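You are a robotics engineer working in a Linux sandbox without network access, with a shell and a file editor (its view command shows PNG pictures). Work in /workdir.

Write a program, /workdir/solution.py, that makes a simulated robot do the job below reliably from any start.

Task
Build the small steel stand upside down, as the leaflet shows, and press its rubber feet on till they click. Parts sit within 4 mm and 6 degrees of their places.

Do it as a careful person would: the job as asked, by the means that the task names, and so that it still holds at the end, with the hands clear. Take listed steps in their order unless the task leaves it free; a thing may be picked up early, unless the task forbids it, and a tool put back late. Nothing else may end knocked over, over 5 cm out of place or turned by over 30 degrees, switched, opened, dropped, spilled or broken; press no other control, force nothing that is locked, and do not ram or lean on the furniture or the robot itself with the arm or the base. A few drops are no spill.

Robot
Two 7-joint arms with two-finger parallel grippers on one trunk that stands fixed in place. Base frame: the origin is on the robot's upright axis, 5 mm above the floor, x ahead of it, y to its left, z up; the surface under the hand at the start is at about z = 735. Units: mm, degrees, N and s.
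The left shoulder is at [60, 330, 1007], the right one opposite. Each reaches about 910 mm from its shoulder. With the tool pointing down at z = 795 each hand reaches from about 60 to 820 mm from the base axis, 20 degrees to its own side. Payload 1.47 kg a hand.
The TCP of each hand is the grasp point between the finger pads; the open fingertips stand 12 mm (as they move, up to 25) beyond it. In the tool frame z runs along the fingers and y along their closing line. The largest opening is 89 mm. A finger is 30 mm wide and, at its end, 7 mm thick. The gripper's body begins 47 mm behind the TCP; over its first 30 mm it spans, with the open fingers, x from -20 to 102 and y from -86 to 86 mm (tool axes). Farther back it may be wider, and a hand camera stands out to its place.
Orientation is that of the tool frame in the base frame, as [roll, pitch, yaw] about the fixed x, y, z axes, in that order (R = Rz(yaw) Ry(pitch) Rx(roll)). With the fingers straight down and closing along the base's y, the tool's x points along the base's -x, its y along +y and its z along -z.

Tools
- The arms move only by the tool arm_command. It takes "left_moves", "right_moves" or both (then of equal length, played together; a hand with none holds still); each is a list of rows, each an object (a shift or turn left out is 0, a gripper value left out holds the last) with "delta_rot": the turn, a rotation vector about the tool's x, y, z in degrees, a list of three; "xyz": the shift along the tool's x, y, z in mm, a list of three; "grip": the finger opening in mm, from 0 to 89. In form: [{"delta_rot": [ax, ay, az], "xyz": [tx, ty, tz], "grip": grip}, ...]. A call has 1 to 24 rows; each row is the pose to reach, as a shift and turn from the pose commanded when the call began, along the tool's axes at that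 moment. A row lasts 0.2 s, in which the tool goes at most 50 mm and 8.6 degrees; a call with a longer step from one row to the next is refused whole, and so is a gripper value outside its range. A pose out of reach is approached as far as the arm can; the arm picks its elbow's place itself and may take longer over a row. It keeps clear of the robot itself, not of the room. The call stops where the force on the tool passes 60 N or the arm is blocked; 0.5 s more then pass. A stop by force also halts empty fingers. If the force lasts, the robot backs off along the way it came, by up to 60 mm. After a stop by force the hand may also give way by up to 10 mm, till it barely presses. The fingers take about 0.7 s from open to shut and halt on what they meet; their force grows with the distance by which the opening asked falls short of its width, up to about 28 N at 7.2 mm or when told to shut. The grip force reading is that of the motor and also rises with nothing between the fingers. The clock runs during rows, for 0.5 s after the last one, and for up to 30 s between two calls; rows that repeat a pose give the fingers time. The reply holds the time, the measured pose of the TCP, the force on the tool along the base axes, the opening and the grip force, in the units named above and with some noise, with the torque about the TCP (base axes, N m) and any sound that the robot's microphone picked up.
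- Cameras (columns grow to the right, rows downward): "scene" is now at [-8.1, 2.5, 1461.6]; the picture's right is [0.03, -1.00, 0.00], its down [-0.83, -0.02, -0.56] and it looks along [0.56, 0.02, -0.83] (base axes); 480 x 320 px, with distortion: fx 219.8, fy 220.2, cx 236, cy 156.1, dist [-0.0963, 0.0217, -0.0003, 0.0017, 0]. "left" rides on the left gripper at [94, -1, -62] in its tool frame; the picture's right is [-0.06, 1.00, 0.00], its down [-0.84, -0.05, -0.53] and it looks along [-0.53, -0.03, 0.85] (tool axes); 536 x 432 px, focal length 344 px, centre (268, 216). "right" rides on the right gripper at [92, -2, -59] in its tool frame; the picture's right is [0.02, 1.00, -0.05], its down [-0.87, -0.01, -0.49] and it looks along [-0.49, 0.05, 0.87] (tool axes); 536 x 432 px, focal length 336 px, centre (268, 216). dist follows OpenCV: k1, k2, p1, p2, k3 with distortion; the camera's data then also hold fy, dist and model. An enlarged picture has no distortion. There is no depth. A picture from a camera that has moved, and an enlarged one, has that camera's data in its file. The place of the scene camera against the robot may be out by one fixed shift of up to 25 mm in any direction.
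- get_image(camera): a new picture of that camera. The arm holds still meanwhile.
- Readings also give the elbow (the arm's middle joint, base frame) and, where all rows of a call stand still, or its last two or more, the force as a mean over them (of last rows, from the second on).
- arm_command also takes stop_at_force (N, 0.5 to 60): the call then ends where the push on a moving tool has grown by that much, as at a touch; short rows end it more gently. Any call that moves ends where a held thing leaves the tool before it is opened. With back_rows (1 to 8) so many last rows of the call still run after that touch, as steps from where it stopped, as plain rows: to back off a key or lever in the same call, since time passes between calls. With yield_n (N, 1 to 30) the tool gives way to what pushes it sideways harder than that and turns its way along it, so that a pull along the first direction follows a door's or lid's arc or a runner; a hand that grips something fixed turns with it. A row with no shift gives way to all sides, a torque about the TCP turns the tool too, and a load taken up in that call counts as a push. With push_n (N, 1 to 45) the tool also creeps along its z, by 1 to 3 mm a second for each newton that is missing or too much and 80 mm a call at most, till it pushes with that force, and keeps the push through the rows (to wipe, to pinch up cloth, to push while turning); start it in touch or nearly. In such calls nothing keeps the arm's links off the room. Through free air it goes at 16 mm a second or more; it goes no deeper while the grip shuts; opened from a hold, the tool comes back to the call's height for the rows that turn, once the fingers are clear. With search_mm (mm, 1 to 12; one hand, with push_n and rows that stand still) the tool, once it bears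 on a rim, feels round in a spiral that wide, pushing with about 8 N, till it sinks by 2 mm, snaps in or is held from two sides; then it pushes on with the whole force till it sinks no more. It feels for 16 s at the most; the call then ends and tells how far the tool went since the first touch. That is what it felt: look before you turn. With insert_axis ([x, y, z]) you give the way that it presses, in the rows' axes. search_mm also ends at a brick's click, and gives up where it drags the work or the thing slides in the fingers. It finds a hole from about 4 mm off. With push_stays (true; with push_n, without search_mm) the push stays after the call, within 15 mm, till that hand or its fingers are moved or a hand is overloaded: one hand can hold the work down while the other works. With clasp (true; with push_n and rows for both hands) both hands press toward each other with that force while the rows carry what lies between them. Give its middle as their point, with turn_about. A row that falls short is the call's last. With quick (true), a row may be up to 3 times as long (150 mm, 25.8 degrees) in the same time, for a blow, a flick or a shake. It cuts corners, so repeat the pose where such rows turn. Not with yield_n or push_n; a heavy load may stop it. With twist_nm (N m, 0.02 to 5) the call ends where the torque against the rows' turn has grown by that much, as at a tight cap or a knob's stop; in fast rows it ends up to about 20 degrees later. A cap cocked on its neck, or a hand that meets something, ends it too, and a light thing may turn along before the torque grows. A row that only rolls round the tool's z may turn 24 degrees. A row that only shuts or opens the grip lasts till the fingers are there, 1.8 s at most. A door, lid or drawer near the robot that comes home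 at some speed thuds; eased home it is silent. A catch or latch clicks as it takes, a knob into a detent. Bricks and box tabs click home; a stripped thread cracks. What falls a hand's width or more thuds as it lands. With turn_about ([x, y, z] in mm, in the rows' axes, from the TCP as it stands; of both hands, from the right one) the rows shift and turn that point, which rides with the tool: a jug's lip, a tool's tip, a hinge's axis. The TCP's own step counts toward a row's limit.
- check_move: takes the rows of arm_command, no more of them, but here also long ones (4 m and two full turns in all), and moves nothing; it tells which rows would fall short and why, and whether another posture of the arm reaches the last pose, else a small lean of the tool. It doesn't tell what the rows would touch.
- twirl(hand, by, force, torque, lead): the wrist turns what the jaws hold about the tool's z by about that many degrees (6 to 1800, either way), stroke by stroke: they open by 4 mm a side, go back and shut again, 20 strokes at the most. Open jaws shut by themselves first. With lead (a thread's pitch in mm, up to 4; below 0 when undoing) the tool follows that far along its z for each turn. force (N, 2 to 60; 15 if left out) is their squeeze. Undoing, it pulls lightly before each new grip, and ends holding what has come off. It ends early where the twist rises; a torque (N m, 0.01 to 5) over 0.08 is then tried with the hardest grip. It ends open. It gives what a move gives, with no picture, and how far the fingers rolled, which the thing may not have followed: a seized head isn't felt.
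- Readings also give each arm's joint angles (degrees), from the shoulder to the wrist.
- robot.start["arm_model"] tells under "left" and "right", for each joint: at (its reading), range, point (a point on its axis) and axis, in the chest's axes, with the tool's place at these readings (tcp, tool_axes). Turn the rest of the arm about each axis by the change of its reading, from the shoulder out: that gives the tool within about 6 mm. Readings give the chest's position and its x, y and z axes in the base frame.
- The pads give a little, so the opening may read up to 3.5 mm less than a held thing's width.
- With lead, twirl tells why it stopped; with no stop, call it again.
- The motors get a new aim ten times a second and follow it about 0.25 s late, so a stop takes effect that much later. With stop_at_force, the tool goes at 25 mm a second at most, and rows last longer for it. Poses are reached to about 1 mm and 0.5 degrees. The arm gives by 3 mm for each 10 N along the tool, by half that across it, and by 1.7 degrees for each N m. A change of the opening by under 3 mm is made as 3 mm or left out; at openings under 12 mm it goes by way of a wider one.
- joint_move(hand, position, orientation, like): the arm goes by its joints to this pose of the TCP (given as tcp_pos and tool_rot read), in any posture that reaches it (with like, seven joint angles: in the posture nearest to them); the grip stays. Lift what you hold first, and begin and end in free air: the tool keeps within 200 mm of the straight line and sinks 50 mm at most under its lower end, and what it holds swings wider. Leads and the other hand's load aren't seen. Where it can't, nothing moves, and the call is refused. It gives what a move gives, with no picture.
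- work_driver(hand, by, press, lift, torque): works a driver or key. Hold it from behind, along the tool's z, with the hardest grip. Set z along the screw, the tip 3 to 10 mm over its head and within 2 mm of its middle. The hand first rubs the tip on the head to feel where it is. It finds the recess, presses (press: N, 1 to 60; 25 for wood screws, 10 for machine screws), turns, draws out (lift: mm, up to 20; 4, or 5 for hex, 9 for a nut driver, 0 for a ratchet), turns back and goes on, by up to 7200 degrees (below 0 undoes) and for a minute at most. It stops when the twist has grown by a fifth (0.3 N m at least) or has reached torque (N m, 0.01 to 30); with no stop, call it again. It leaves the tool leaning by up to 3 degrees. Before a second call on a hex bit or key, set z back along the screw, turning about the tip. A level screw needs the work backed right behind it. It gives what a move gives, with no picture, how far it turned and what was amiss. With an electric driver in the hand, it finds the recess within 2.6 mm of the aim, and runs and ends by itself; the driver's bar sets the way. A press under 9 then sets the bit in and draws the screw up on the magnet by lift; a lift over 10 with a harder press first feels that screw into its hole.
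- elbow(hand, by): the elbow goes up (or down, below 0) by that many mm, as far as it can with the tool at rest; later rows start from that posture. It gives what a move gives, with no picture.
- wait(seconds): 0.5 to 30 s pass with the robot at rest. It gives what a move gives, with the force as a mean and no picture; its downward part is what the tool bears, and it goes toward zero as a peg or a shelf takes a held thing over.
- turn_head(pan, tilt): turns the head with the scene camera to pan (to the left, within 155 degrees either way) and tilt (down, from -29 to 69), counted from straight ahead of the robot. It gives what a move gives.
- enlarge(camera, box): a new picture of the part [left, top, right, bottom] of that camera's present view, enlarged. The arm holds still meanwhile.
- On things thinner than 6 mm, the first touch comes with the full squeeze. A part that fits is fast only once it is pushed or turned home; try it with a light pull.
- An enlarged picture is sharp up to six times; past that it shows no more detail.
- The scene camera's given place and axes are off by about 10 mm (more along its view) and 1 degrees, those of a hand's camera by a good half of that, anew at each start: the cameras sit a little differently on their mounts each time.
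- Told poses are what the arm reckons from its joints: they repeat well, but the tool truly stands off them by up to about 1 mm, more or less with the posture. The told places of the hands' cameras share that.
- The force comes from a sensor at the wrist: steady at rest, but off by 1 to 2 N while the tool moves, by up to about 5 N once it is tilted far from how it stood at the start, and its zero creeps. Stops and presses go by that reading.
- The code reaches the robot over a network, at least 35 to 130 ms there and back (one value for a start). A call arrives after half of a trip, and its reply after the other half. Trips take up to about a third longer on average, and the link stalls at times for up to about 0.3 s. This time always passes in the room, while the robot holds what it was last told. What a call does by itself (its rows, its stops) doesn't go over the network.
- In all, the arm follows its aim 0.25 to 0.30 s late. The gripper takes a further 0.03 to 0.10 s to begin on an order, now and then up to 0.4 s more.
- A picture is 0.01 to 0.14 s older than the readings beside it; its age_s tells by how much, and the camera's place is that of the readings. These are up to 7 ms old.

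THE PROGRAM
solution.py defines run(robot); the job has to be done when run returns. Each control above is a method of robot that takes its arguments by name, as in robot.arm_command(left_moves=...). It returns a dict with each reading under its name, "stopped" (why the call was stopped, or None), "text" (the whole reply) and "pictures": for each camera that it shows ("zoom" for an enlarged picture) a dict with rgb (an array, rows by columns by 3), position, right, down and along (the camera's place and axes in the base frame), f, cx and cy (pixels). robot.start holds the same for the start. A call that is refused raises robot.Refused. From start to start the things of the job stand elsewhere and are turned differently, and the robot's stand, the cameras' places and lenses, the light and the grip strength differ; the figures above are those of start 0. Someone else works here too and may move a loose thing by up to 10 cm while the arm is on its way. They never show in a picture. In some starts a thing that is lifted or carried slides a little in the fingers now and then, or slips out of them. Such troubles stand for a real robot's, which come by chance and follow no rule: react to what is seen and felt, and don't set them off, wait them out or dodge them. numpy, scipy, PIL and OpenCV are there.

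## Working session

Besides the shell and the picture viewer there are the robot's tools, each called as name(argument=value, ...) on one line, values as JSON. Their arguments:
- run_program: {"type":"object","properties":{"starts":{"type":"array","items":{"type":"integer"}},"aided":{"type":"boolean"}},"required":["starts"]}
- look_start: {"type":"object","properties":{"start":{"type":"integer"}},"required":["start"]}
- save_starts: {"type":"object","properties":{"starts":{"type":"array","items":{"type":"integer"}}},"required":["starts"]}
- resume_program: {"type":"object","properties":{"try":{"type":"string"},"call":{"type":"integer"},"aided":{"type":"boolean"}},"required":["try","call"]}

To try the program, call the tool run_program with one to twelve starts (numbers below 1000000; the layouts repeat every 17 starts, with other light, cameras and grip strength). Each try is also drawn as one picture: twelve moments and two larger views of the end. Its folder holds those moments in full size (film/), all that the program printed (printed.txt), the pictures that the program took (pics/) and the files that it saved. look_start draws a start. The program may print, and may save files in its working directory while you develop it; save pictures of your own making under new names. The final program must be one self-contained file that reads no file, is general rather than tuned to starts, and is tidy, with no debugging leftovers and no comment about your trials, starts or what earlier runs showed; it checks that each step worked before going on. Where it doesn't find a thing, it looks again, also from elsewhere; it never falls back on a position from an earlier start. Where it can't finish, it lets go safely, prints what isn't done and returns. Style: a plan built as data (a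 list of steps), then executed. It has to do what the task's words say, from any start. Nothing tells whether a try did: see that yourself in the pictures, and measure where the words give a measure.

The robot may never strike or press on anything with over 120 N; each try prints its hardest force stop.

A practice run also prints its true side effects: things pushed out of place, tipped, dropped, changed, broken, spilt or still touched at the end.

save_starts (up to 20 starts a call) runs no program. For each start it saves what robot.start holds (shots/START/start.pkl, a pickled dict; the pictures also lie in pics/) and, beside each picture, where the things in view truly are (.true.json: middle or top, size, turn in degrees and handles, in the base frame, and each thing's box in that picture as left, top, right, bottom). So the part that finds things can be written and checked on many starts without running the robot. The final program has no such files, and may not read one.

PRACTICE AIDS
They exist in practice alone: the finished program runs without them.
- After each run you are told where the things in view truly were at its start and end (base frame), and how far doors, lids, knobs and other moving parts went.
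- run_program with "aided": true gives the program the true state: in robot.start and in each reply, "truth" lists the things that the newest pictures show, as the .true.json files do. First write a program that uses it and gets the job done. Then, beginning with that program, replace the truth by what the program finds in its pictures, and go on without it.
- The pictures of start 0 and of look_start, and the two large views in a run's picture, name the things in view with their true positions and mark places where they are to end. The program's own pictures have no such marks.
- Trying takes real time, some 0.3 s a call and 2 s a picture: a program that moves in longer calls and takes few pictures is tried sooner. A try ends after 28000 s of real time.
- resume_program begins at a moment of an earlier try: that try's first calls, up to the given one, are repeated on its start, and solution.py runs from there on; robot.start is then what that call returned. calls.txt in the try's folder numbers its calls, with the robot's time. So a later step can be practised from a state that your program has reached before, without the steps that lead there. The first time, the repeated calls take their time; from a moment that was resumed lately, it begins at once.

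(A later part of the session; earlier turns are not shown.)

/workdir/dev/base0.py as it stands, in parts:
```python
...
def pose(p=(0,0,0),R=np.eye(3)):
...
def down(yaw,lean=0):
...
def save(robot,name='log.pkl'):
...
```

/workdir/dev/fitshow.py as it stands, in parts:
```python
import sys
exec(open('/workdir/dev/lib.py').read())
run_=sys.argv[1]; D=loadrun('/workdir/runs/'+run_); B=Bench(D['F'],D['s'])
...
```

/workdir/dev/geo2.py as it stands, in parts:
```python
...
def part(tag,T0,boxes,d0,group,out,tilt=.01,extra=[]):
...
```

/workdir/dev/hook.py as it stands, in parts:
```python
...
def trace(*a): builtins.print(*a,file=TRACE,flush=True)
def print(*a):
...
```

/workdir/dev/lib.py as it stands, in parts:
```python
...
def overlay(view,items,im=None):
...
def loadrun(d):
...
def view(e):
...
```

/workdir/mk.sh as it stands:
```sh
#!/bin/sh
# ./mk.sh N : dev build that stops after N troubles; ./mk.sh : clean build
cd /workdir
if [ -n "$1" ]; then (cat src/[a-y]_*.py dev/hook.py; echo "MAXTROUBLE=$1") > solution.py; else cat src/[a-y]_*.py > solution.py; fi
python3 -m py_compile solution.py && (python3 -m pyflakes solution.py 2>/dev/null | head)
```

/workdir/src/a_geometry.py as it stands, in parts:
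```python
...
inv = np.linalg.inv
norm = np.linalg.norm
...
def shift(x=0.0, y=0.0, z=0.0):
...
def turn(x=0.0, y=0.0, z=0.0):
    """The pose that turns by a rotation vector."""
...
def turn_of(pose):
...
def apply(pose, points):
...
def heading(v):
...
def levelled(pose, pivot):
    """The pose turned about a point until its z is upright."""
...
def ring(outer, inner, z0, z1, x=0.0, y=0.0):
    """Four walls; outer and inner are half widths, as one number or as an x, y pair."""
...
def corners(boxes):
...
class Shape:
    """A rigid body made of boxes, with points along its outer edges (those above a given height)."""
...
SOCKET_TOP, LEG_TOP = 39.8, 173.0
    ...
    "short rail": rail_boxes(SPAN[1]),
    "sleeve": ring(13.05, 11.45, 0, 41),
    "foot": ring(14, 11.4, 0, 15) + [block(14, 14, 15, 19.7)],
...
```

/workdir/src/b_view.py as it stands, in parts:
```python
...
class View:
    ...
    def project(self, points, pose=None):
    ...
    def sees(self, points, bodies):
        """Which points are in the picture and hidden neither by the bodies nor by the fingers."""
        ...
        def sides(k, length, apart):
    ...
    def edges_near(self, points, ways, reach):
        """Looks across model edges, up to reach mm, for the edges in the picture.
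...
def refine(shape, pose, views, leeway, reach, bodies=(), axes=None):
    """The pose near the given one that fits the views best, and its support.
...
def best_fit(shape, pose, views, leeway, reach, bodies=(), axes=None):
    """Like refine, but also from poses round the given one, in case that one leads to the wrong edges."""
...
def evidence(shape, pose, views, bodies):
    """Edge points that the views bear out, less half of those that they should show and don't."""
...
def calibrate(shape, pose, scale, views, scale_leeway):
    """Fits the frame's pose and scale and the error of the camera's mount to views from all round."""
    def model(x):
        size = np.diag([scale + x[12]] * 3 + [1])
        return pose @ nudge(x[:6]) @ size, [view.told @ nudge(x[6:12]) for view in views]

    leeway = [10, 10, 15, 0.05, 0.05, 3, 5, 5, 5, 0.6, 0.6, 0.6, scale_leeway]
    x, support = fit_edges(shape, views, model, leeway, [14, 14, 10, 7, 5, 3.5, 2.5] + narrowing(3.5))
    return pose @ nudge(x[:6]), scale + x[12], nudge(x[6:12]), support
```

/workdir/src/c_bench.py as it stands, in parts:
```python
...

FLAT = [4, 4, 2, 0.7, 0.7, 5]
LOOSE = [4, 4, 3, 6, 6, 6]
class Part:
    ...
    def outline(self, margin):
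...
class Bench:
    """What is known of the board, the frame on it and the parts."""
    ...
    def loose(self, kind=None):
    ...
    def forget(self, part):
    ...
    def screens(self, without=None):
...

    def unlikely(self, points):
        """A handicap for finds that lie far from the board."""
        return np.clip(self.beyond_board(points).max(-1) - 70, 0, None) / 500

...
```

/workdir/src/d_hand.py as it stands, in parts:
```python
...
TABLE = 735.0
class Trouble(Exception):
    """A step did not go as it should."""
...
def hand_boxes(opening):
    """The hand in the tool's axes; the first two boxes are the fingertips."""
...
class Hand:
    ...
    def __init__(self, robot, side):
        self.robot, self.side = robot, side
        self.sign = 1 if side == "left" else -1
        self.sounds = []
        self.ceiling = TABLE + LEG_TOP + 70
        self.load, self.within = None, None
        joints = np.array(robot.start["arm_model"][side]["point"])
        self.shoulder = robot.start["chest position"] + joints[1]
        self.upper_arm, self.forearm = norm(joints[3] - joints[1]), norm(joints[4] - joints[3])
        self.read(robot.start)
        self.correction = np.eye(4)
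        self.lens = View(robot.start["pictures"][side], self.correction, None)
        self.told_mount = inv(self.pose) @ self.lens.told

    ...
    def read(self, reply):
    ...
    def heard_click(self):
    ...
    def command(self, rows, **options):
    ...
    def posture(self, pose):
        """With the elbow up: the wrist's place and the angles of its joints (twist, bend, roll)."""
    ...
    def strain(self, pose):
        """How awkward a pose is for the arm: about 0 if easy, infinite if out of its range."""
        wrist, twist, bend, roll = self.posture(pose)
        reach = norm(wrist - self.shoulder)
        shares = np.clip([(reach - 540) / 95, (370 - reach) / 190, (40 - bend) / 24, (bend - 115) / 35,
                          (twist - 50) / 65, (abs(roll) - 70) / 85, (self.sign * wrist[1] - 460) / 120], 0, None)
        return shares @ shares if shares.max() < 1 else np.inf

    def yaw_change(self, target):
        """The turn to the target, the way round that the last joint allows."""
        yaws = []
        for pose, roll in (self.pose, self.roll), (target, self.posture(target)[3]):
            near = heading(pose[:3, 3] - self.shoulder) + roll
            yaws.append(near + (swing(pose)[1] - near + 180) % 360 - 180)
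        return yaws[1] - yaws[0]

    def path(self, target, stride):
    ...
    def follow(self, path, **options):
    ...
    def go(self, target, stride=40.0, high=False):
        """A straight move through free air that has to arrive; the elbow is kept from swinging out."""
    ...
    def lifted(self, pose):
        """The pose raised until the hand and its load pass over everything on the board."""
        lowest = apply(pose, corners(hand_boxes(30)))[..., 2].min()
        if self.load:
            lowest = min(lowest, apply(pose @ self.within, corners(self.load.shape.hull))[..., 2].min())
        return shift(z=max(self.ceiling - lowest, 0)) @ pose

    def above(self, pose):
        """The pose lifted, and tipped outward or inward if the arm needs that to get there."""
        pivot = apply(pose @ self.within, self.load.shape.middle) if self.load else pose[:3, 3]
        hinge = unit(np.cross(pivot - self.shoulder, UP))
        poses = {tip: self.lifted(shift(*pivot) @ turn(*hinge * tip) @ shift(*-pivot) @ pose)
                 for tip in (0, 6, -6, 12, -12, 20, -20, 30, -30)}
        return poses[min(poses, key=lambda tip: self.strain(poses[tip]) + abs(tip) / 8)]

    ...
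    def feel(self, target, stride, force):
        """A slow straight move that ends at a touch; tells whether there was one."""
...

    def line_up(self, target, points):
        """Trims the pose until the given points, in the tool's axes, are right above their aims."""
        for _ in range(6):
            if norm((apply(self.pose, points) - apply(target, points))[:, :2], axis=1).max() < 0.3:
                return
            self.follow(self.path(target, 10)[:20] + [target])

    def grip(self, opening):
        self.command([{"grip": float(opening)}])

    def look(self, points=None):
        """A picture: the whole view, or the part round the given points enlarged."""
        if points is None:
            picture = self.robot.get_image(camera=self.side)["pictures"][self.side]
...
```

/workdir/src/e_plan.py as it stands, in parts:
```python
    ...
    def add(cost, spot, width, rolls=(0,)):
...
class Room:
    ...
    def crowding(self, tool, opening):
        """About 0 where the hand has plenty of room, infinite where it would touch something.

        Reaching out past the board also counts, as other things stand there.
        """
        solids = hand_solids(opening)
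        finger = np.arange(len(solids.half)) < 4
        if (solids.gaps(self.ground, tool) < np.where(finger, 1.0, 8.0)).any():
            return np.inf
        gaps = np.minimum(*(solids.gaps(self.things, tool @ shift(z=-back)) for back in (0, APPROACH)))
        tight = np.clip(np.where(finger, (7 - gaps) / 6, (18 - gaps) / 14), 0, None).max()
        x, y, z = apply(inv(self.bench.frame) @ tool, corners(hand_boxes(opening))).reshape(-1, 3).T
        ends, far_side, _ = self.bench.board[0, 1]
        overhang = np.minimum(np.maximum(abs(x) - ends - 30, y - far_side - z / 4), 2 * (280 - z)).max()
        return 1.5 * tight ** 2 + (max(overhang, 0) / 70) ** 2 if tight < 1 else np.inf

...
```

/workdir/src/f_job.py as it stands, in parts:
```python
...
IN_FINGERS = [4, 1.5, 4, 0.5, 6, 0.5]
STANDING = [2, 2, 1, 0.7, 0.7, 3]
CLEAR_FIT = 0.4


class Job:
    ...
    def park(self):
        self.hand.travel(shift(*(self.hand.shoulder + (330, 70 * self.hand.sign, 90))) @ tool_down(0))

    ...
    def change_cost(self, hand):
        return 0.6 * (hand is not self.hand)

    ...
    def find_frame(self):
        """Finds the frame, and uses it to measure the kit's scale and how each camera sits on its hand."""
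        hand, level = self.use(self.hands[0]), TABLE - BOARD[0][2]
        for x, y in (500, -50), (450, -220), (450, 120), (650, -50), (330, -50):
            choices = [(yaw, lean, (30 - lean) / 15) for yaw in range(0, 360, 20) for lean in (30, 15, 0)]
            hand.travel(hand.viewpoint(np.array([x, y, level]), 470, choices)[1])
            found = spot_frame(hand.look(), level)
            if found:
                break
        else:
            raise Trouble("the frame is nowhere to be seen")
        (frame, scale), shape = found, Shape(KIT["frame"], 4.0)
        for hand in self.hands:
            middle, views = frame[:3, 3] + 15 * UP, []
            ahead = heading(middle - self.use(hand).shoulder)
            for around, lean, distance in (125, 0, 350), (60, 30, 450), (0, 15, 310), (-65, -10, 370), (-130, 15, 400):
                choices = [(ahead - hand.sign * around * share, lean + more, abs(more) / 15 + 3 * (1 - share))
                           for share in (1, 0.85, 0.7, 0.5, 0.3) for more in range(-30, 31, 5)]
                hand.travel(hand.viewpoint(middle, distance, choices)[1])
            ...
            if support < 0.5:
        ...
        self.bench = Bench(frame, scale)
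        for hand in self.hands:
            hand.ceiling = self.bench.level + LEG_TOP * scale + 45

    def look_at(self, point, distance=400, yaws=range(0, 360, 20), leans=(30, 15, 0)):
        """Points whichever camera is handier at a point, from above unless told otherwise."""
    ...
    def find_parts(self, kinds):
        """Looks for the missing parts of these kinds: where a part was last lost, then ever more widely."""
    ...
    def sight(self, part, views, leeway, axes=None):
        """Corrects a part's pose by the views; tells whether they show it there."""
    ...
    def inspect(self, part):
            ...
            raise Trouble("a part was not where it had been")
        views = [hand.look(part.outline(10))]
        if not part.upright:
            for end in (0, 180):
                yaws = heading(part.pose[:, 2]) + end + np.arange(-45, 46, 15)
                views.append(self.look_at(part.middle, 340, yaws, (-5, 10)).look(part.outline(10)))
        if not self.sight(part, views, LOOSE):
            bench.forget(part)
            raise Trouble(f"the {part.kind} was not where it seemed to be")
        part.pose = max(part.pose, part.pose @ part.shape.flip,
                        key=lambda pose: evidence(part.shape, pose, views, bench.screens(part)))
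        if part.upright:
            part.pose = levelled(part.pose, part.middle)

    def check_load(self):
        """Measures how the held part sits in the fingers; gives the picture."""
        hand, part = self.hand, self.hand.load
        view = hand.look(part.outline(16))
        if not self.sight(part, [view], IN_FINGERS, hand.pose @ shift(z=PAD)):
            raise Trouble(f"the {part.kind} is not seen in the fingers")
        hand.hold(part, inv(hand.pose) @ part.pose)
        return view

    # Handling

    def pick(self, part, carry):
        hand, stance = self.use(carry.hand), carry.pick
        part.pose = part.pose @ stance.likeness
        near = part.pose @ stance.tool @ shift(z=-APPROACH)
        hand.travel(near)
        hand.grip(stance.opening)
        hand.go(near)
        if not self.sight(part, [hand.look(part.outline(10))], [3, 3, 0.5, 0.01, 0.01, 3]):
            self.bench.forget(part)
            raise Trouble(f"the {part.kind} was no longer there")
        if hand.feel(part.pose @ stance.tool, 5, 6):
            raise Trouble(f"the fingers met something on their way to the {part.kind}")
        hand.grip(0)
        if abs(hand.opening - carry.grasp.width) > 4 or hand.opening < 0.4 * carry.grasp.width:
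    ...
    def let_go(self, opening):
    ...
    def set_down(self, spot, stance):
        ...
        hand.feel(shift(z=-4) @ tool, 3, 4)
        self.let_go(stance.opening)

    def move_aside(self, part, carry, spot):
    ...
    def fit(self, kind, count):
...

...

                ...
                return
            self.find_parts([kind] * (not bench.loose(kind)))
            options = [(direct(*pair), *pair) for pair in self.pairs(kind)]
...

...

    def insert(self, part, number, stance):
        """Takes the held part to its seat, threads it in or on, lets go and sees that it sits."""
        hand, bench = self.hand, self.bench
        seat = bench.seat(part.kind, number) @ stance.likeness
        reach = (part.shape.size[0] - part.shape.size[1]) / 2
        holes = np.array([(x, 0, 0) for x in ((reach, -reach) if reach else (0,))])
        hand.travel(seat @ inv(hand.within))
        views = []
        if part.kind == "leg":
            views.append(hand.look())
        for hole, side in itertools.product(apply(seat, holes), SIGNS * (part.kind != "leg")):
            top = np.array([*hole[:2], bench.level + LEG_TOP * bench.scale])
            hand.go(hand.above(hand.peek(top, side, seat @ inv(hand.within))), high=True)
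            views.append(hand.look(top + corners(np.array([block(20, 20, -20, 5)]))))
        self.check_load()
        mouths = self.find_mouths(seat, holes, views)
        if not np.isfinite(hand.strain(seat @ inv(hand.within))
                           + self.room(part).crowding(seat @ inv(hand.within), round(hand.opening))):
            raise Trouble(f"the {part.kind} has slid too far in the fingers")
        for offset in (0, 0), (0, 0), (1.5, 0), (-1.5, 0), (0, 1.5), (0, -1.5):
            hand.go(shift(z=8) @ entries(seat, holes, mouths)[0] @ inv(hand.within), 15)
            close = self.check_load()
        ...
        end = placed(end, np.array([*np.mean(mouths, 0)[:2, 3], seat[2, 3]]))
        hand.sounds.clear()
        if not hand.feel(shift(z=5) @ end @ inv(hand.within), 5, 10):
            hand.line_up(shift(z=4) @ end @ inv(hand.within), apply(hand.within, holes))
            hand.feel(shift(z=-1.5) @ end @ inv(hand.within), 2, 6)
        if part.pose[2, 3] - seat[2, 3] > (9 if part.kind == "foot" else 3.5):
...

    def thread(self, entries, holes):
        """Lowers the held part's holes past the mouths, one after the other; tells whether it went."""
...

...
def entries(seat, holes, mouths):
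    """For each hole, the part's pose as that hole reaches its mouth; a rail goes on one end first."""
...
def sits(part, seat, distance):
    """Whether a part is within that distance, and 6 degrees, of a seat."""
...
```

```bash
cd /workdir && cat > dev/ed.py <<'EOF'
import glob
def sub(old,new,count=1):
    hits=[f for f in sorted(glob.glob('/workdir/src/*.py')) if old in open(f).read()]
    assert len(hits)==1,(hits,old[:80])
    s=open(hits[0]).read(); assert s.count(old)==count,(s.count(old),old[:80])
    open(hits[0],'w').write(s.replace(old,new))
def between(a,b,new):
    hits=[f for f in sorted(glob.glob('/workdir/src/*.py')) if a in open(f).read()]
    assert len(hits)==1,(hits,a[:80])
    s=open(hits[0]).read(); assert s.count(a)==1,a
    i=s.index(a); j=s.index(b,i+1) if b else len(s)
    open(hits[0],'w').write(s[:i]+new+s[j:])
EOF
cat > /tmp/p1.py <<'EOF'
exec(open('/workdir/dev/ed.py').read())
sub("leeway = [10, 10, 15, 0.05, 0.05, 3, 5, 5, 5,","leeway = [10, 10, 15, 0.05, 0.05, 3, 5, 5, 10,")
sub('''    def unlikely(self, points):''','''    def past_board(self, points):
        """How far points reach out over the board's far side or its ends, where other things stand."""
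        x, y, _ = apply(inv(self.frame), points).T
        return np.maximum(abs(x) - self.board[0, 1, 0] - 30, y - self.board[0, 1, 1]).T

    def ceiling(self, points):
        """The heights above which nothing is in the way."""
        return self.level + np.interp(self.past_board(points), (-25, 10), (LEG_TOP * self.scale + 45, TALLEST))

    def unlikely(self, points):''')
sub('''FLAT = [4, 4''','''TALLEST = 265.0
FLAT = [4, 4''')
sub("self.ceiling = TABLE + LEG_TOP + 70","self.ceiling = lambda points: TABLE + TALLEST + 20")
between("        lowest = apply(pose, corners(hand_boxes(30)))","    def above",'''        points = apply(pose, corners(hand_boxes(30)))
        if self.load:
            points = np.vstack([points, apply(pose @ self.within, corners(self.load.shape.hull))])
        return shift(z=max((self.ceiling(points) - points[..., 2]).max(), 0)) @ pose

''')
sub("hand.ceiling = self.bench.level + LEG_TOP * scale + 45","hand.ceiling = self.bench.ceiling")
between('''        """How awkward a pose is''',"    def yaw_change",'''        """How awkward a pose is: about 0 if easy, infinite if out of range or too near the waiting hand."""
        wrist, twist, bend, roll = self.posture(pose)
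        reach = norm(wrist - self.shoulder)
        across = (-self.sign * apply(pose, [(0, 0, 0), (50, 0, -75), (0, 0, -290)])[:, 1]).max()
        shares = np.clip([(reach - 540) / 95, (370 - reach) / 190, (40 - bend) / 24, (bend - 115) / 35,
                          (twist - 50) / 65, (abs(roll) - 70) / 85, (self.sign * wrist[1] - 460) / 120,
                          (across - 60) / 200], 0, None)
        return shares @ shares if shares.max() < 1 else np.inf

''')
sub("(330, 70 * self.hand.sign, 90)","(350, 130 * self.hand.sign, 90)")
sub("return 0.6 * (hand is not self.hand)","return 0.4 * (hand is not self.hand)")
between("    def line_up(","    def grip(",'''    def line_up(self, target, points):
        """Comes down on the target until the given points, in the tool's axes, are right above their aims.

        The joints stick in tiny moves, so each new try starts from higher up.
        """
        for rise in 0, 6, 10, 8:
            if rise:
                self.follow([shift(z=rise) @ target] * 2)
            self.follow(self.path(target, 3)[:23] + [target])
            if norm((apply(self.pose, points) - apply(target, points))[:, :2], axis=1).max() < 0.55:
                return

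''')
# inspect
between("        views = [hand.look(part.outline(10))]\n        if not part.upright:","    def check_load",'''        views = [hand.look(part.outline(10))]

        def borne_out(pose):
            return evidence(part.shape, pose, views, bench.screens(part))

        if not (self.sight(part, views, LOOSE) and part.upright
                and borne_out(part.pose) >= 0.95 * borne_out(part.pose @ part.shape.flip)):
            views += self.side_views(part)
            if not self.sight(part, views, LOOSE):
                bench.forget(part)
                raise Trouble(f"the {part.kind} was not where it seemed to be")
            if part.kind != "sleeve":
                part.pose = max(part.pose, part.pose @ part.shape.flip, key=borne_out)
        if part.upright:
            part.pose = levelled(part.pose, part.middle)

    def side_views(self, part):
        """Two slanting views from opposite sides; of a part that lies, they show its ends."""
        return [self.look_at(part.middle, 340, heading(part.pose[:, 2]) + end + np.arange(-45, 46, 15), (-5, 10))
                .look(part.outline(10)) for end in (0, 180)]

    def check_seat(self, part, number, distance=4.0):
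        """Sees that a part sits in its seat: from where the hand is, else from above, else from the sides."""
        seat, views = self.bench.seat(part.kind, number), [self.hand.look(part.outline(10))]
        for more in (list, lambda: [self.look_at(part.middle, 300).look(part.outline(10))],
                     lambda: self.side_views(part)):
            views += more()
            seen = self.sight(part, views, SEATED)
            if seen and sits(part, seat, distance):
                part.seat = number
                return
        part.seat = None
        if not seen:
            self.bench.forget(part)
        raise Trouble(f"the {part.kind} does not sit in its seat")

''')
sub("STANDING = [2, 2, 1, 0.7, 0.7, 3]\n","STANDING = [2, 2, 1, 0.7, 0.7, 3]\nSEATED = [2, 2, 2, 1, 1, 3]\n")
between('''    def insert(self''','''        reach = (part.shape.size[0]''','''    def insert(self, part, number, stance):
        """Puts the held part in its seat, lets go and sees that it sits."""
        hand, seat = self.hand, self.bench.seat(part.kind, number) @ stance.likeness
        try:
            self.lower(part, seat)
        except Trouble:
            hand.command([{}] * 3)
            slipped_in = hand.opening < 1 and norm((part.pose - seat)[:2, 3]) < 8
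            if not slipped_in:
                raise
            part.pose = seat
        self.let_go(stance.opening)
        self.check_seat(part, number, 9.0 if part.kind == "foot" else 4.0)
        if part.kind == "foot" and hand.heard_click():
            self.clicked.add(number)

    def lower(self, part, seat):
        """Takes the held part to its seat, threads it in or on and sets it down."""
        hand, bench = self.hand, self.bench
        hand.sounds.clear()
''')
sub('''        hand.sounds.clear()
        if not hand.feel(shift(z=5) @ end @ inv(hand.within), 5, 10):
            hand.line_up(shift(z=4) @ end @ inv(hand.within), apply(hand.within, holes))
''','''        if not hand.feel(shift(z=5) @ end @ inv(hand.within), 5, 10):
''')
between("        self.let_go(stance.opening)\n        if not self.sight(part, [hand.look(part.outline(10))], [2, 2, 2","    def thread","\n")
sub("self.find_parts([kind] * (not bench.loose(kind)))","self.find_parts([kind])")
sub("hand.go(shift(z=8) @ entries(seat, holes, mouths)[0] @ inv(hand.within), 15)","hand.go(shift(z=10) @ entries(seat, holes, mouths)[0] @ inv(hand.within), 15)")
between("        x, y, z = apply(inv(self.bench.frame) @ tool","        return 1.5 * tight",'''        points = apply(tool, corners(hand_boxes(opening)))
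        height = points[..., 2] - self.bench.level
        overhang = np.minimum(self.bench.past_board(points) - height / 4, 2 * (TALLEST + 15 - height)).max()
''')
EOF
python3 /tmp/p1.py && ./mk.sh 4
```

```text
(no output)
```

run_program(starts=[17])

```text
start 17: the program ran to its end; ended at 729 s after 508 calls; force stops 0; side effects: st sleeve1 is still touched; picture: runs/013_start17/film.png
truly, at the start (base frame, mm): stand leg middle [476.0, 253.0, 827.0], turned 97.0 degrees; square sleeve middle [620.0, 58.0, 766.0], turned 97.0 degrees; stand leg middle [544.0, -341.0, 827.0], turned 97.0 degrees; square sleeve middle [636.0, -199.0, 766.0], turned -162.0 degrees; stand leg middle [620.0, -332.0, 827.0], turned 97.0 degrees; square sleeve middle [361.0, -294.0, 766.0], turned 81.0 degrees; stand leg middle [551.0, 261.0, 827.0], turned 97.0 degrees; square sleeve middle [267.0, 248.0, 766.0], turned -166.0 degrees; long rail middle [429.0, 120.0, 753.0], turned 14.0 degrees; long rail middle [441.0, 178.0, 753.0], turned -165.0 degrees; short rail middle [504.0, -247.0, 753.0], turned 32.0 degrees; short rail middle [301.0, -140.0, 753.0], turned -84.0 degrees; rubber foot middle [431.0, 309.0, 756.0], turned 108.0 degrees; rubber foot middle [599.0, -381.0, 756.0], turned -70.0 degrees; rubber foot middle [367.0, 278.0, 756.0], turned -152.0 degrees; stand frame middle [463.0, -49.0, 765.0], turned -83.0 degrees
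truly, at the end (base frame, mm): stand leg middle [373.0, 47.0, 830.0], turned 7.0 degrees; square sleeve middle [620.0, 58.0, 766.0], turned 97.0 degrees; stand leg middle [398.0, -165.0, 830.0], turned 97.0 degrees; square sleeve middle [496.0, -111.0, 976.0], turned -84.0 degrees; stand leg middle [552.0, -146.0, 830.0], turned 97.0 degrees; square sleeve middle [361.0, -294.0, 766.0], turned 81.0 degrees; stand leg middle [527.0, 65.0, 830.0], turned 97.0 degrees; square sleeve middle [267.0, 248.0, 766.0], turned -166.0 degrees; long rail middle [385.0, -59.0, 858.0], turned 97.0 degrees; long rail middle [540.0, -41.0, 858.0], turned 97.0 degrees; short rail middle [476.0, -155.0, 861.0], turned 7.0 degrees; short rail middle [450.0, 56.0, 861.0], turned 7.0 degrees; rubber foot middle [431.0, 309.0, 756.0], turned 108.0 degrees; rubber foot middle [335.0, -396.0, 756.0], turned 90.0 degrees; rubber foot middle [599.0, -381.0, 756.0], turned -70.0 degrees; rubber foot middle [367.0, 278.0, 756.0], turned -152.0 degrees
fit sleeve 1: the sleeve has slid too far in the fingers
fit sleeve 1: the sleeve has slid too far in the fingers
fit sleeve 1: the sleeve has slid too far in the fingers
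fit sleeve 1: the sleeve has slid too far in the fingers
fit sleeve 1: the sleeve has slid too far in the fingers
```

```bash
cd /workdir && cat > dev/sum.sh <<'EOF'
#!/bin/sh
grep -E '^!!|^< insert|^< thread .* False|^> pick|^> set_down|^< trouble|Error' runs/$1/trace.txt | cut -c1-${2:-120}
EOF
chmod +x dev/sum.sh; dev/sum.sh 013_start17 | head -24; grep -E '^< line_up' runs/013_start17/trace.txt | tr '\n' ' '; grep -A22 -m1 '^> pick sleeve' runs/013_start17/trace.txt | grep -v '    pic' | cut -c1-150
```

```text
> pick leg cost 0.0 right w19 lean 0 [  0.   0. 153.] open 39/33 (real 78)
< insert leg 1 off [-0.61  1.05 -0.64] tilt 0.2
> pick leg cost 0.0 right w19 lean 0 [  0.   0. 153.] open 39/33 (real 116)
< insert leg 3 off [ 0.49  0.46 -0.65] tilt 0.2
> pick leg cost 0.0 left w19 lean 0 [  0.   0. 153.] open 39/33 (real 157)
< insert leg 2 off [-0.14 -0.97 -0.42] tilt 0.1
> pick leg cost 0.0 left w19 lean 0 [  0.   0. 153.] open 39/33 (real 191)
< insert leg 0 off [-0.62 -1.06  0.47] tilt 0.1
> pick long rail cost 0.7 left w30 lean 0 [10.  0. 27.] open 50/44 (real 227)
< insert long rail 0 off [-0.41 -1.26 -0.  ] tilt 0.2
> pick long rail cost 0.2 right w30 lean 0 [10.  0. 27.] open 50/44 (real 285)
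< thread long rail False
< insert long rail 1 off [-1.02 -0.03 -1.16] tilt 0.3
> pick short rail cost 0.1 right w30 lean 0 [10.  0. 27.] open 50/44 (real 358)
< insert short rail 1 off [ 0.47  1.43 -0.9 ] tilt 0.6
> pick short rail cost 1.2 left w30 lean 0 [10.  0. 27.] open 38/44 (real 418)
< insert short rail 0 off [-0.61 -0.09 -0.45] tilt 0.5
> pick sleeve cost 0.6 right w25 lean 0 [ 0.  0. 45.] open 45/39 (real 486)
< trouble insert the sleeve has slid too far in the fingers
< trouble fit the sleeve has slid too far in the fingers
!! fit sleeve 1: the sleeve has slid too far in the fingers
> set_down [ 452.6 -312.5  746.8] z[0. 0. 1.] yaw -83.4 (real 515)
> pick sleeve cost 0.6 right w25 lean -15 [ 3.  0. 42.] open 45/39 (real 536)
< trouble insert the sleeve has slid too far in the fingers
< line_up [[0.97, -0.28, 0.83]] < line_up [[0.95, 0.04, -0.32]] < line_up [[0.22, 0.12, 0.51]] < line_up [[0.22, -0.27, 0.1]] < line_up [[0.06, -0.32, 0.2], [-0.08, -0.29, -0.91]] < line_up [[-0.33, 0.03, 0.17], [-0.09, 0.05, 1.61]] < line_up [[0.15, -0.32, -0.24], [-0.1, -0.32, 0.42]] < line_up [[-0.29, -0.54, -0.12], [-0.74, -0.55, 0.97]] < line_up [[0.21, -0.46, -0.24], [0.52, -0.42, 0.43]] < line_up [[0.43, -0.41, 0.09], [0.39, -0.35, -0.36]] < line_up [[0.14, -0.22, -0.29], [0.14, -0.15, 0.72]] < line_up [[0.2, 0.23, -0.41], [0.18, 0.55, -0.15]] < line_up [[-0.35, -0.04, 0.0], [-0.38, 0.27, 0.07]] > pick sleeve cost 0.6 right w25 lean 0 [ 0.  0. 45.] open 45/39 (real 486)
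    l #369 t=526.6 [ 409.6  461.3 1095.7] tilt [-0.2 -0.1] yaw -0.0 q [-16 -20  -4 116  -1  84 -19] d448 ey320 F [ 0.2 -0.3  0.1] o 44.2 
    r #370 t=530.2 [ 635.2 -199.6 1019.1] tilt [0.3 0.1] yaw -71.5 q [16 23 -5 78  2 79 83] d576 ey-288 F [ 0.5 -0.1  0.8] o 44.2 
    r #371 t=531.0 [ 635.1 -199.5 1019.1] tilt [0.3 0.1] yaw -71.5 q [16 23 -5 78  2 79 83] d576 ey-288 F [ 0.6 -0.1  0.8] o 44.2 
    r #372 t=532.8 [ 635.4 -199.3  836.7] tilt [-0.  -0.2] yaw -71.5 q [17 31 -5 97  3 52 82] d519 ey-278 F [ 0.4 -0.1  0.9] o 43.5 
  FIT 82 pick sleeve sup 0.85 d [ 0.84  1.   -0.7 ] [0.   0.   0.15] pics [106]
> feel  (real 493)
    r #374 t=535.9 [ 636.5 -198.8  791.4] tilt [-0.  -0.2] yaw -71.5 q [17 35 -4 98  3 47 82] d515 ey-273 F [ 0.4 -0.1  0.6] o 43.5 
< feel False [ 0.3  -0.42  0.11] [-0.03 -0.22 -0.03]
    r #375 t=537.8 [ 636.6 -198.8  791.6] tilt [-0.1 -0. ] yaw -71.5 q [17 35 -4 98  3 47 82] d516 ey-273 F [0.2 0.  0.6] o 25.0 
> feel  (real 498)
    r #376 t=540.2 [ 637.1 -198.2  827. ] tilt [-0.1  0.1] yaw -71.5 q [17 32 -5 96  3 51 82] d521 ey-276 F [ 0.1  0.  -0.1] o 25.0 
< feel False [0.5 0.6 0.4] [-0.03  0.09 -0.  ]
> insert sleeve 1 (real 501)
    r #377 t=542.0 [ 636.7 -198.7 1025.7] tilt [-0.1 -0. ] yaw -71.5 q [17 24 -6 76  2 80 83] d580 ey-287 F [0.1 0.4 0.3] o 25.0 
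    r #378 t=545.1 [ 552.8 -146.  1000.6] tilt [-0.1  0.2] yaw 6.2 q [16 10  5 99 -1 71 15] d511 ey-298 F [0.2 0.  0.3] o 25.0 
    r #379 t=546.5 [ 496.4 -208.5 1000.3] tilt [-0.1  0.3] yaw 6.7 q [ 12  -4   3 116   0  68   9] d448 ey-321 F [ 0.2 -0.3  0.4] o 25.0 
    r #381 t=548.0 [ 481.2 -104.6 1001.4] tilt [ 0.  -0.2] yaw 6.8 q [ 18   0  10 111   0  69  21] d468 ey-305 F [ 0.3 -0.1  0.3] o 25.0 
  FIT 83 insert sleeve sup 0.56 d [-1.87 -0.74  1.14] [-0.14  2.   -0.18] pics [109]
```

```bash
cd /workdir && grep -E 'FIT (8[1-9]|9[0-9]) ' runs/013_start17/trace.txt | cut -c1-130; grep -B14 -m1 'long rail False' runs/013_start17/trace.txt | grep -v '    pic' | cut -c1-220; python3 dev/fitshow.py 013_start17 82 83 84
```

```text
  FIT 81 inspect sleeve sup 0.76 d [-0.02 -0.44  1.59] [ 0.66 -0.48 -0.19] pics [105]
  FIT 82 pick sleeve sup 0.85 d [ 0.84  1.   -0.7 ] [0.   0.   0.15] pics [106]
  FIT 83 insert sleeve sup 0.56 d [-1.87 -0.74  1.14] [-0.14  2.   -0.18] pics [109]
  FIT 84 find_mouths leg_end sup 0.93 d [ 0.02 -0.15  0.19] [-0.02 -0.09 -0.03] pics [107, 108]
  FIT 85 set_down sleeve sup 0.65 d [-0.03  0.06 -0.09] [0.01 0.04 0.17] pics [110]
  FIT 86 inspect sleeve sup 0.82 d [ 0.61 -1.13 -3.11] [-1.1  -1.49  0.14] pics [112]
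  FIT 87 pick sleeve sup 0.86 d [-0.71  0.97 -0.11] [-0.    0.    0.06] pics [113]
  FIT 88 insert sleeve sup 0.69 d [ 0.07 -0.3   0.61] [-0.16  0.91 -0.21] pics [116]
  FIT 89 find_mouths leg_end sup 0.94 d [-1.2  -0.57  0.01] [ 0.06 -0.1  -0.01] pics [114, 115]
  FIT 90 set_down sleeve sup 0.66 d [ 0.39 -0.45 -0.1 ] [-0.11 -0.05 -0.08] pics [117]
  FIT 91 inspect sleeve sup 0.82 d [ 0.41 -0.48 -0.1 ] [ 0.03 -0.14 -0.18] pics [119]
  FIT 92 pick sleeve sup 0.87 d [0.01 0.43 0.33] [-0.    0.    0.07] pics [120]
  FIT 93 insert sleeve sup 0.57 d [-0.53 -0.78  0.29] [-0.14  0.86 -0.15] pics [123]
  FIT 94 find_mouths leg_end sup 0.93 d [ 1.03  0.74 -0.07] [0.02 0.11 0.02] pics [121, 122]
  FIT 95 set_down sleeve sup 0.52 d [-0.02 -0.27 -0.26] [-0.16 -0.04 -0.14] pics [124]
  FIT 96 inspect sleeve sup 0.82 d [ 0.63 -0.9  -0.29] [-0.02 -0.71 -0.14] pics [126]
  FIT 97 pick sleeve sup 0.87 d [-0.35  0.47  0.39] [-0.    0.    0.03] pics [127]
  FIT 98 insert sleeve sup 0.73 d [-0.78 -0.93 -0.02] [-0.31 -0.1  -0.21] pics [130]
  FIT 99 find_mouths leg_end sup 0.94 d [-1.09 -0.98 -0.09] [-0.02 -0.15 -0.01] pics [128, 129]
  FIT 53 insert long rail sup 0.60 d [ 0.13 -0.05  0.16] [-0.08 -0.03 -0.24] pics [78]
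> find_mouths  (real 315)
  FIT 54 find_mouths leg_end sup 0.84 d [-0.07 -0.18 -0.1 ] [ 0.09 -0.13  0.03] pics [73, 74, 75, 76, 78]
  FIT 55 find_mouths leg_end sup 0.84 d [-0.   -0.    0.04] [ 0.09 -0.19 -0.01] pics [73, 74, 75, 76, 78]
< find_mouths [-1.7   0.05 58.1 ] [-0.52 -0.18 58.28]
> thread  (real 315)
> line_up  (real 315)
    r #250 t=366.4 [383.2 -48.9 944.7] tilt [0.1 0.2] yaw 96.0 q [ 10  -7  30 128   4  59 -58] d398 ey-303 F [ 0.1  0.  -1.4] o 30.4 
< line_up [[0.15, -0.32, -0.24], [-0.1, -0.32, 0.42]]
> feel  (real 317)
    r #251 t=368.3 [383.  -48.5 936.3] tilt [0.2 0. ] yaw 96.0 q [ 10  -7  30 129   4  57 -58] d394 ey-303 F [0.4 0.4 1.2] o 30.4 
< feel False [-0.17  0.17  0.16] [-0.06 -0.21 -0.07]
    r #252 t=369.7 [383.  -49.2 948. ] tilt [0.7 0.1] yaw 96.0 q [ 10  -8  29 128   5  59 -59] d397 ey-304 F [ 0.1  0.2 -1.5] o 30.4 
< thread long rail False
(864, 1072, 3)
```

View /tmp/m.png

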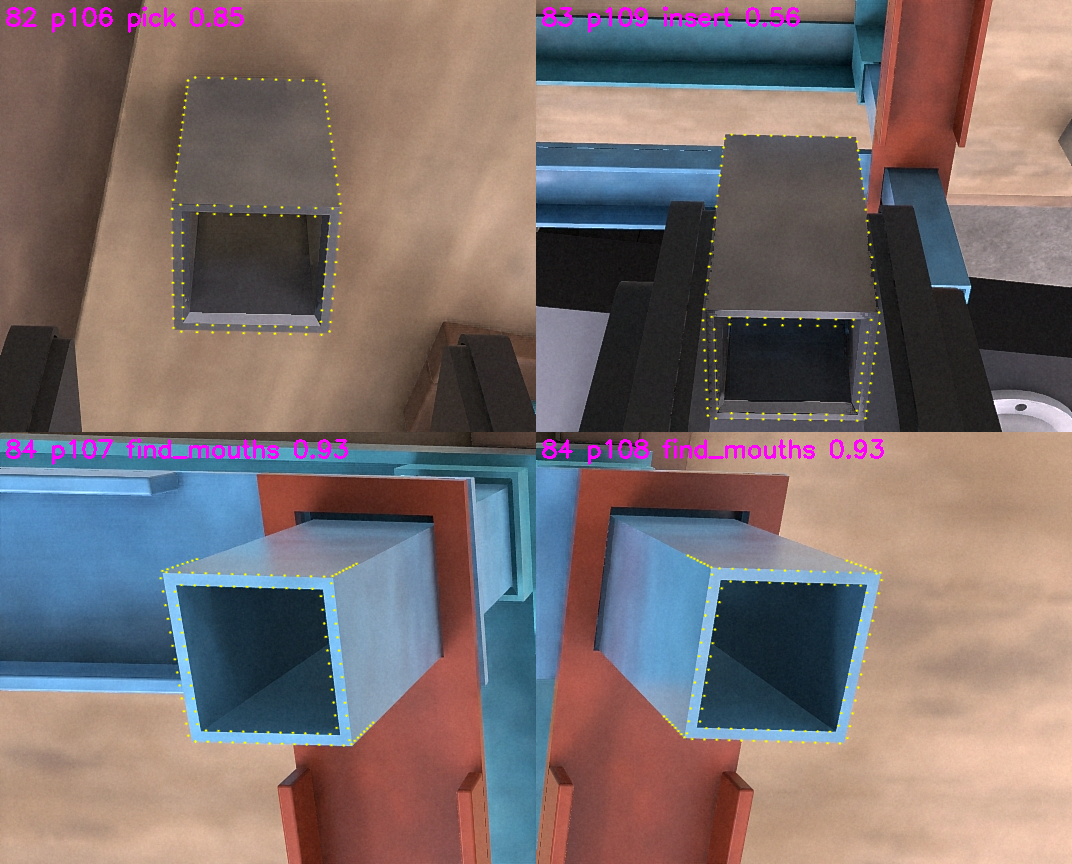

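```bash
cd /workdir && cat > /tmp/t.py <<'EOF'
exec(open('/workdir/dev/lib.py').read())
D=loadrun('/workdir/runs/013_start17'); s=D['s']
fits=[f for f in D['fits'] if f.get('kind')=='sleeve' and f['tag'] in('pick','insert')]
V=[view(D['log'][f['views'][0]]) for f in fits]
def model(o,lip,i,d,h):
    return ring(o,i,d,h-d)+(ring(o,lip,0,d)+ring(o,lip,h-d,h))
def score(p):
    sh=Shape(np.array(model(*p))*s,2.5); out=[]
    for f,v in zip(fits,V):
        pose,sup=refine(sh,f['out'][0],[v],[2,2,2,1,2,1],1.8)
        P=apply(pose,sh.points);W=sh.ways@pose[:3,:3].T;seen=v.sees(P,[(sh.boxes,pose)])
        px,n,fo=v.edges_near(P[seen],W[seen],0.4); e=((px-v.project(P[seen]))*n).sum(1)
        out.append((fo*np.exp(-e**2/1.5)).mean())
    return np.mean(out)
p=np.array([13.2,12.7,10.9,1.8,41.3]);b=score(p);print(b)
for st in (0.4,0.2,0.1):
    for it in range(2):
        for k in range(1,5):
            for sg in (1,-1):
                while True:
                    q=p.copy();q[k]+=sg*st*(2 if k==3 else 1)
                    if q[1]>13.15: break
                    c=score(q)
                    if c>b: p,b=q,c
                    else: break
    print(p,b)
sh=Shape(np.array(model(*p))*s,2.5);ims=[]
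for f,v in list(zip(fits,V))[:4]:
    pose,sup=refine(sh,f['out'][0],[v],[2,2,2,1,2,1],1.8);print(sup);ims.append(overlay(v,[(sh,pose)]))
Image.fromarray(np.vstack([np.hstack(ims[:2]),np.hstack(ims[2:])])).save('/tmp/m.png')
EOF
python3 /tmp/t.py; python3 - <<'EOF'
import json,glob
for f in glob.glob('/workdir/shots/17/pics/*scene*.true.json')+glob.glob('/workdir/shots/17/*scene*.true.json'):
    d=json.load(open(f)); seen=set()
    for t in (d if isinstance(d,list) else d.get('things',d)):
        n=t.get('name') if isinstance(t,dict) else t
        if n not in seen: seen.add(n); print({k:t[k] for k in t if k in('name','size')})
EOF
```

```text
0.5732270096920947
[13.2 13.1 10.5  1.8 41.3] 0.7405313091835732
[13.2 13.1 10.5  1.4 41.3] 0.7480927770834535
[13.2 13.1 10.6  1.6 41.3] 0.7570990671440696
0.8
0.7261904761904762
0.835820895522388
0.6111111111111112
{'name': 'stand leg', 'size': [27.0, 27.0, 161.0]}
{'name': 'square sleeve', 'size': [25.0, 25.0, 39.0]}
{'name': 'long rail', 'size': [243.0, 30.0, 13.0]}
{'name': 'short rail', 'size': [186.0, 30.0, 13.0]}
{'name': 'rubber foot', 'size': [27.0, 27.0, 19.0]}
{'name': 'stand frame', 'size': [242.0, 185.0, 38.0]}
```

View /tmp/m.png

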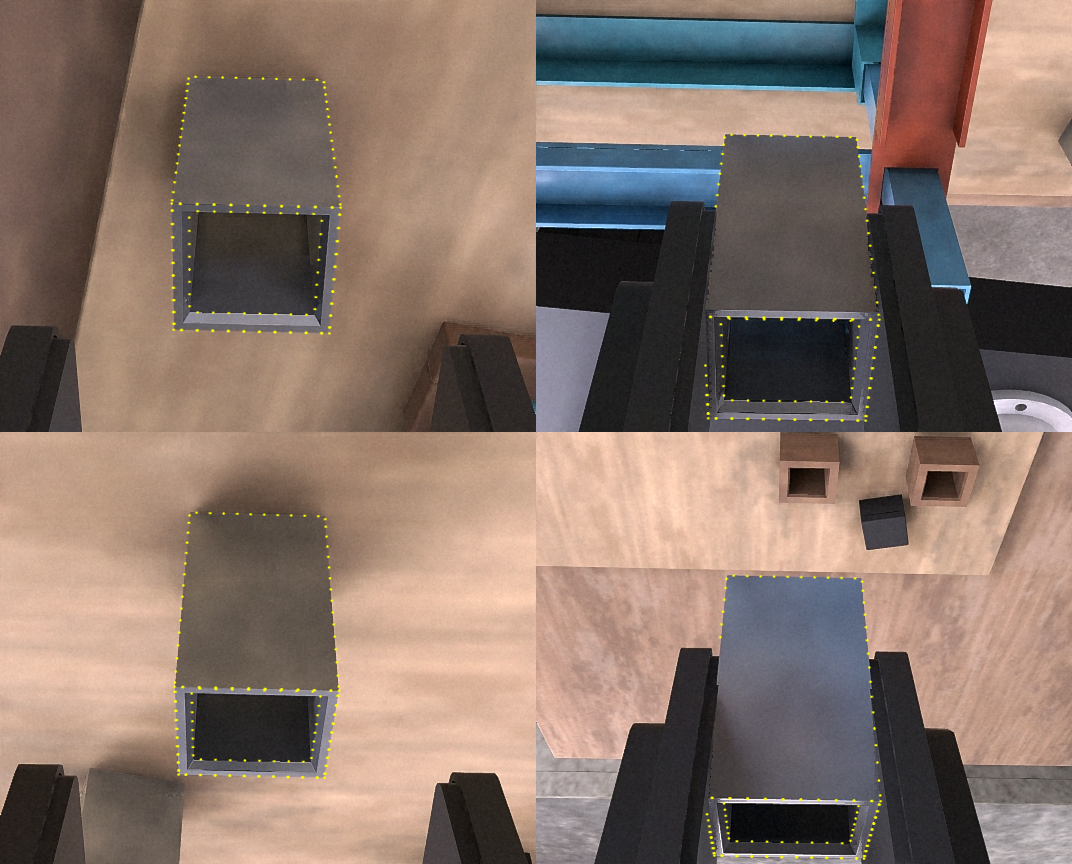

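```bash
cd /workdir && sed -i 's/p=np.array(\[13.2,12.7,10.9,1.8,41.3\])/p=np.array([13.1,11.9,10.5,2.6,41.0])/; s/for st in (0.4,0.2,0.1)/for st in (0.2,0.1)/; s/q\[1\]>13.15/q[1]>12.4/' /tmp/t.py && python3 /tmp/t.py
```

```text
0.5994314381001223
[13.1 11.5 10.7  1.4 41.4] 0.764751130300003
[13.1 11.5 10.5  1.4 41.4] 0.8029061047908022
0.826530612244898
0.6949152542372882
0.8559322033898306
0.660377358490566
```

View /tmp/m.png

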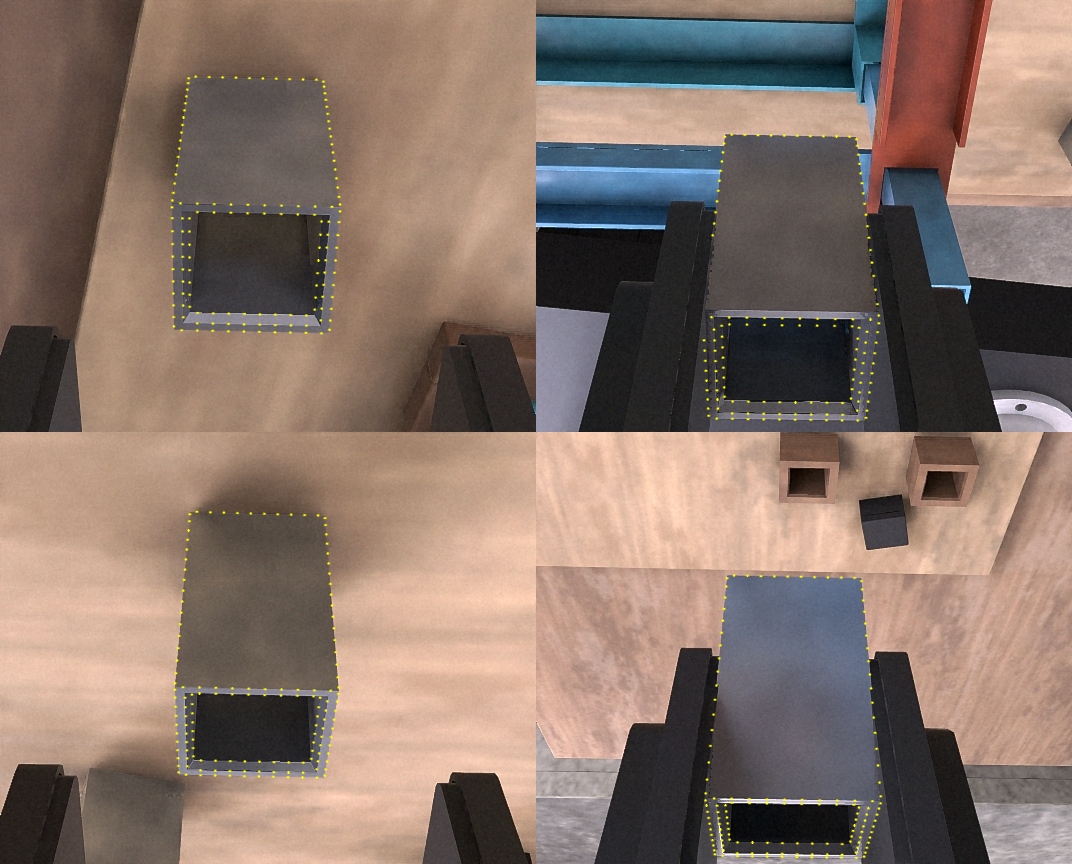

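```bash
cd /workdir && cat > /tmp/p.py <<'EOF'
exec(open('/workdir/dev/ed.py').read())
sub('"sleeve": ring(13.05, 11.45, 0, 41),','"sleeve": ring(13.1, 11.5, 0, 1.4) + ring(13.1, 10.5, 1.4, 39.9) + ring(13.1, 11.5, 39.9, 41.3),')
EOF
python3 /tmp/p.py; cat > /tmp/t.py <<'EOF'
exec(open('/workdir/dev/lib.py').read())
D=loadrun('/workdir/runs/013_start17'); B=Bench(D['F'],D['s']); sh=B.shapes['sleeve']
for n,f in enumerate(D['fits']):
    if f.get('kind')=='sleeve' and f['tag'] in('insert','set_down'):
        v=view(D['log'][f['views'][0]]); pose,sup=best_fit(sh,f['pose'],[v],f['leeway'],f['reach'],f['bodies'],f['axes'])
        A=f['axes']; w=inv(A)@pose; print(n,f"{sup:.2f}",apply(w,sh.middle),turn_of(w@turn(x=180)))
        if n==83: 
            im=cv2.resize(np.hstack([(255*(v.rgb/255.)**0.6).astype(np.uint8)[100:,140:380],overlay(v,[(sh,pose)])[100:,140:380]]),None,fx=2.5,fy=2.5,interpolation=cv2.INTER_CUBIC);Image.fromarray(im).save('/tmp/m.png')
EOF
python3 /tmp/t.py
```

```text
83 0.68 [-1.94 -0.66 14.1 ] [-0.12  1.94 -0.31]
85 0.68 [-1.92 -0.64 13.97] [-0.13  1.97 -0.04]
88 0.60 [ 2.68 -0.24  9.54] [ 0.09 15.02 -0.15]
90 0.59 [ 3.   -0.71  9.47] [-0.11 14.99 -0.23]
93 0.61 [ 2.08 -0.72  9.23] [-0.12 15.02 -0.24]
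95 0.42 [ 1.98 -1.    9.03] [-0.19 15.   -0.3 ]
98 0.66 [ 1.11 -0.8   9.65] [-0.14 14.87 -0.18]
100 0.66 [ 1.62 -0.64  9.82] [-0.27 14.89 -0.37]
103 0.49 [ 1.47 -0.43  9.26] [ 0.09 14.9  -0.06]
```

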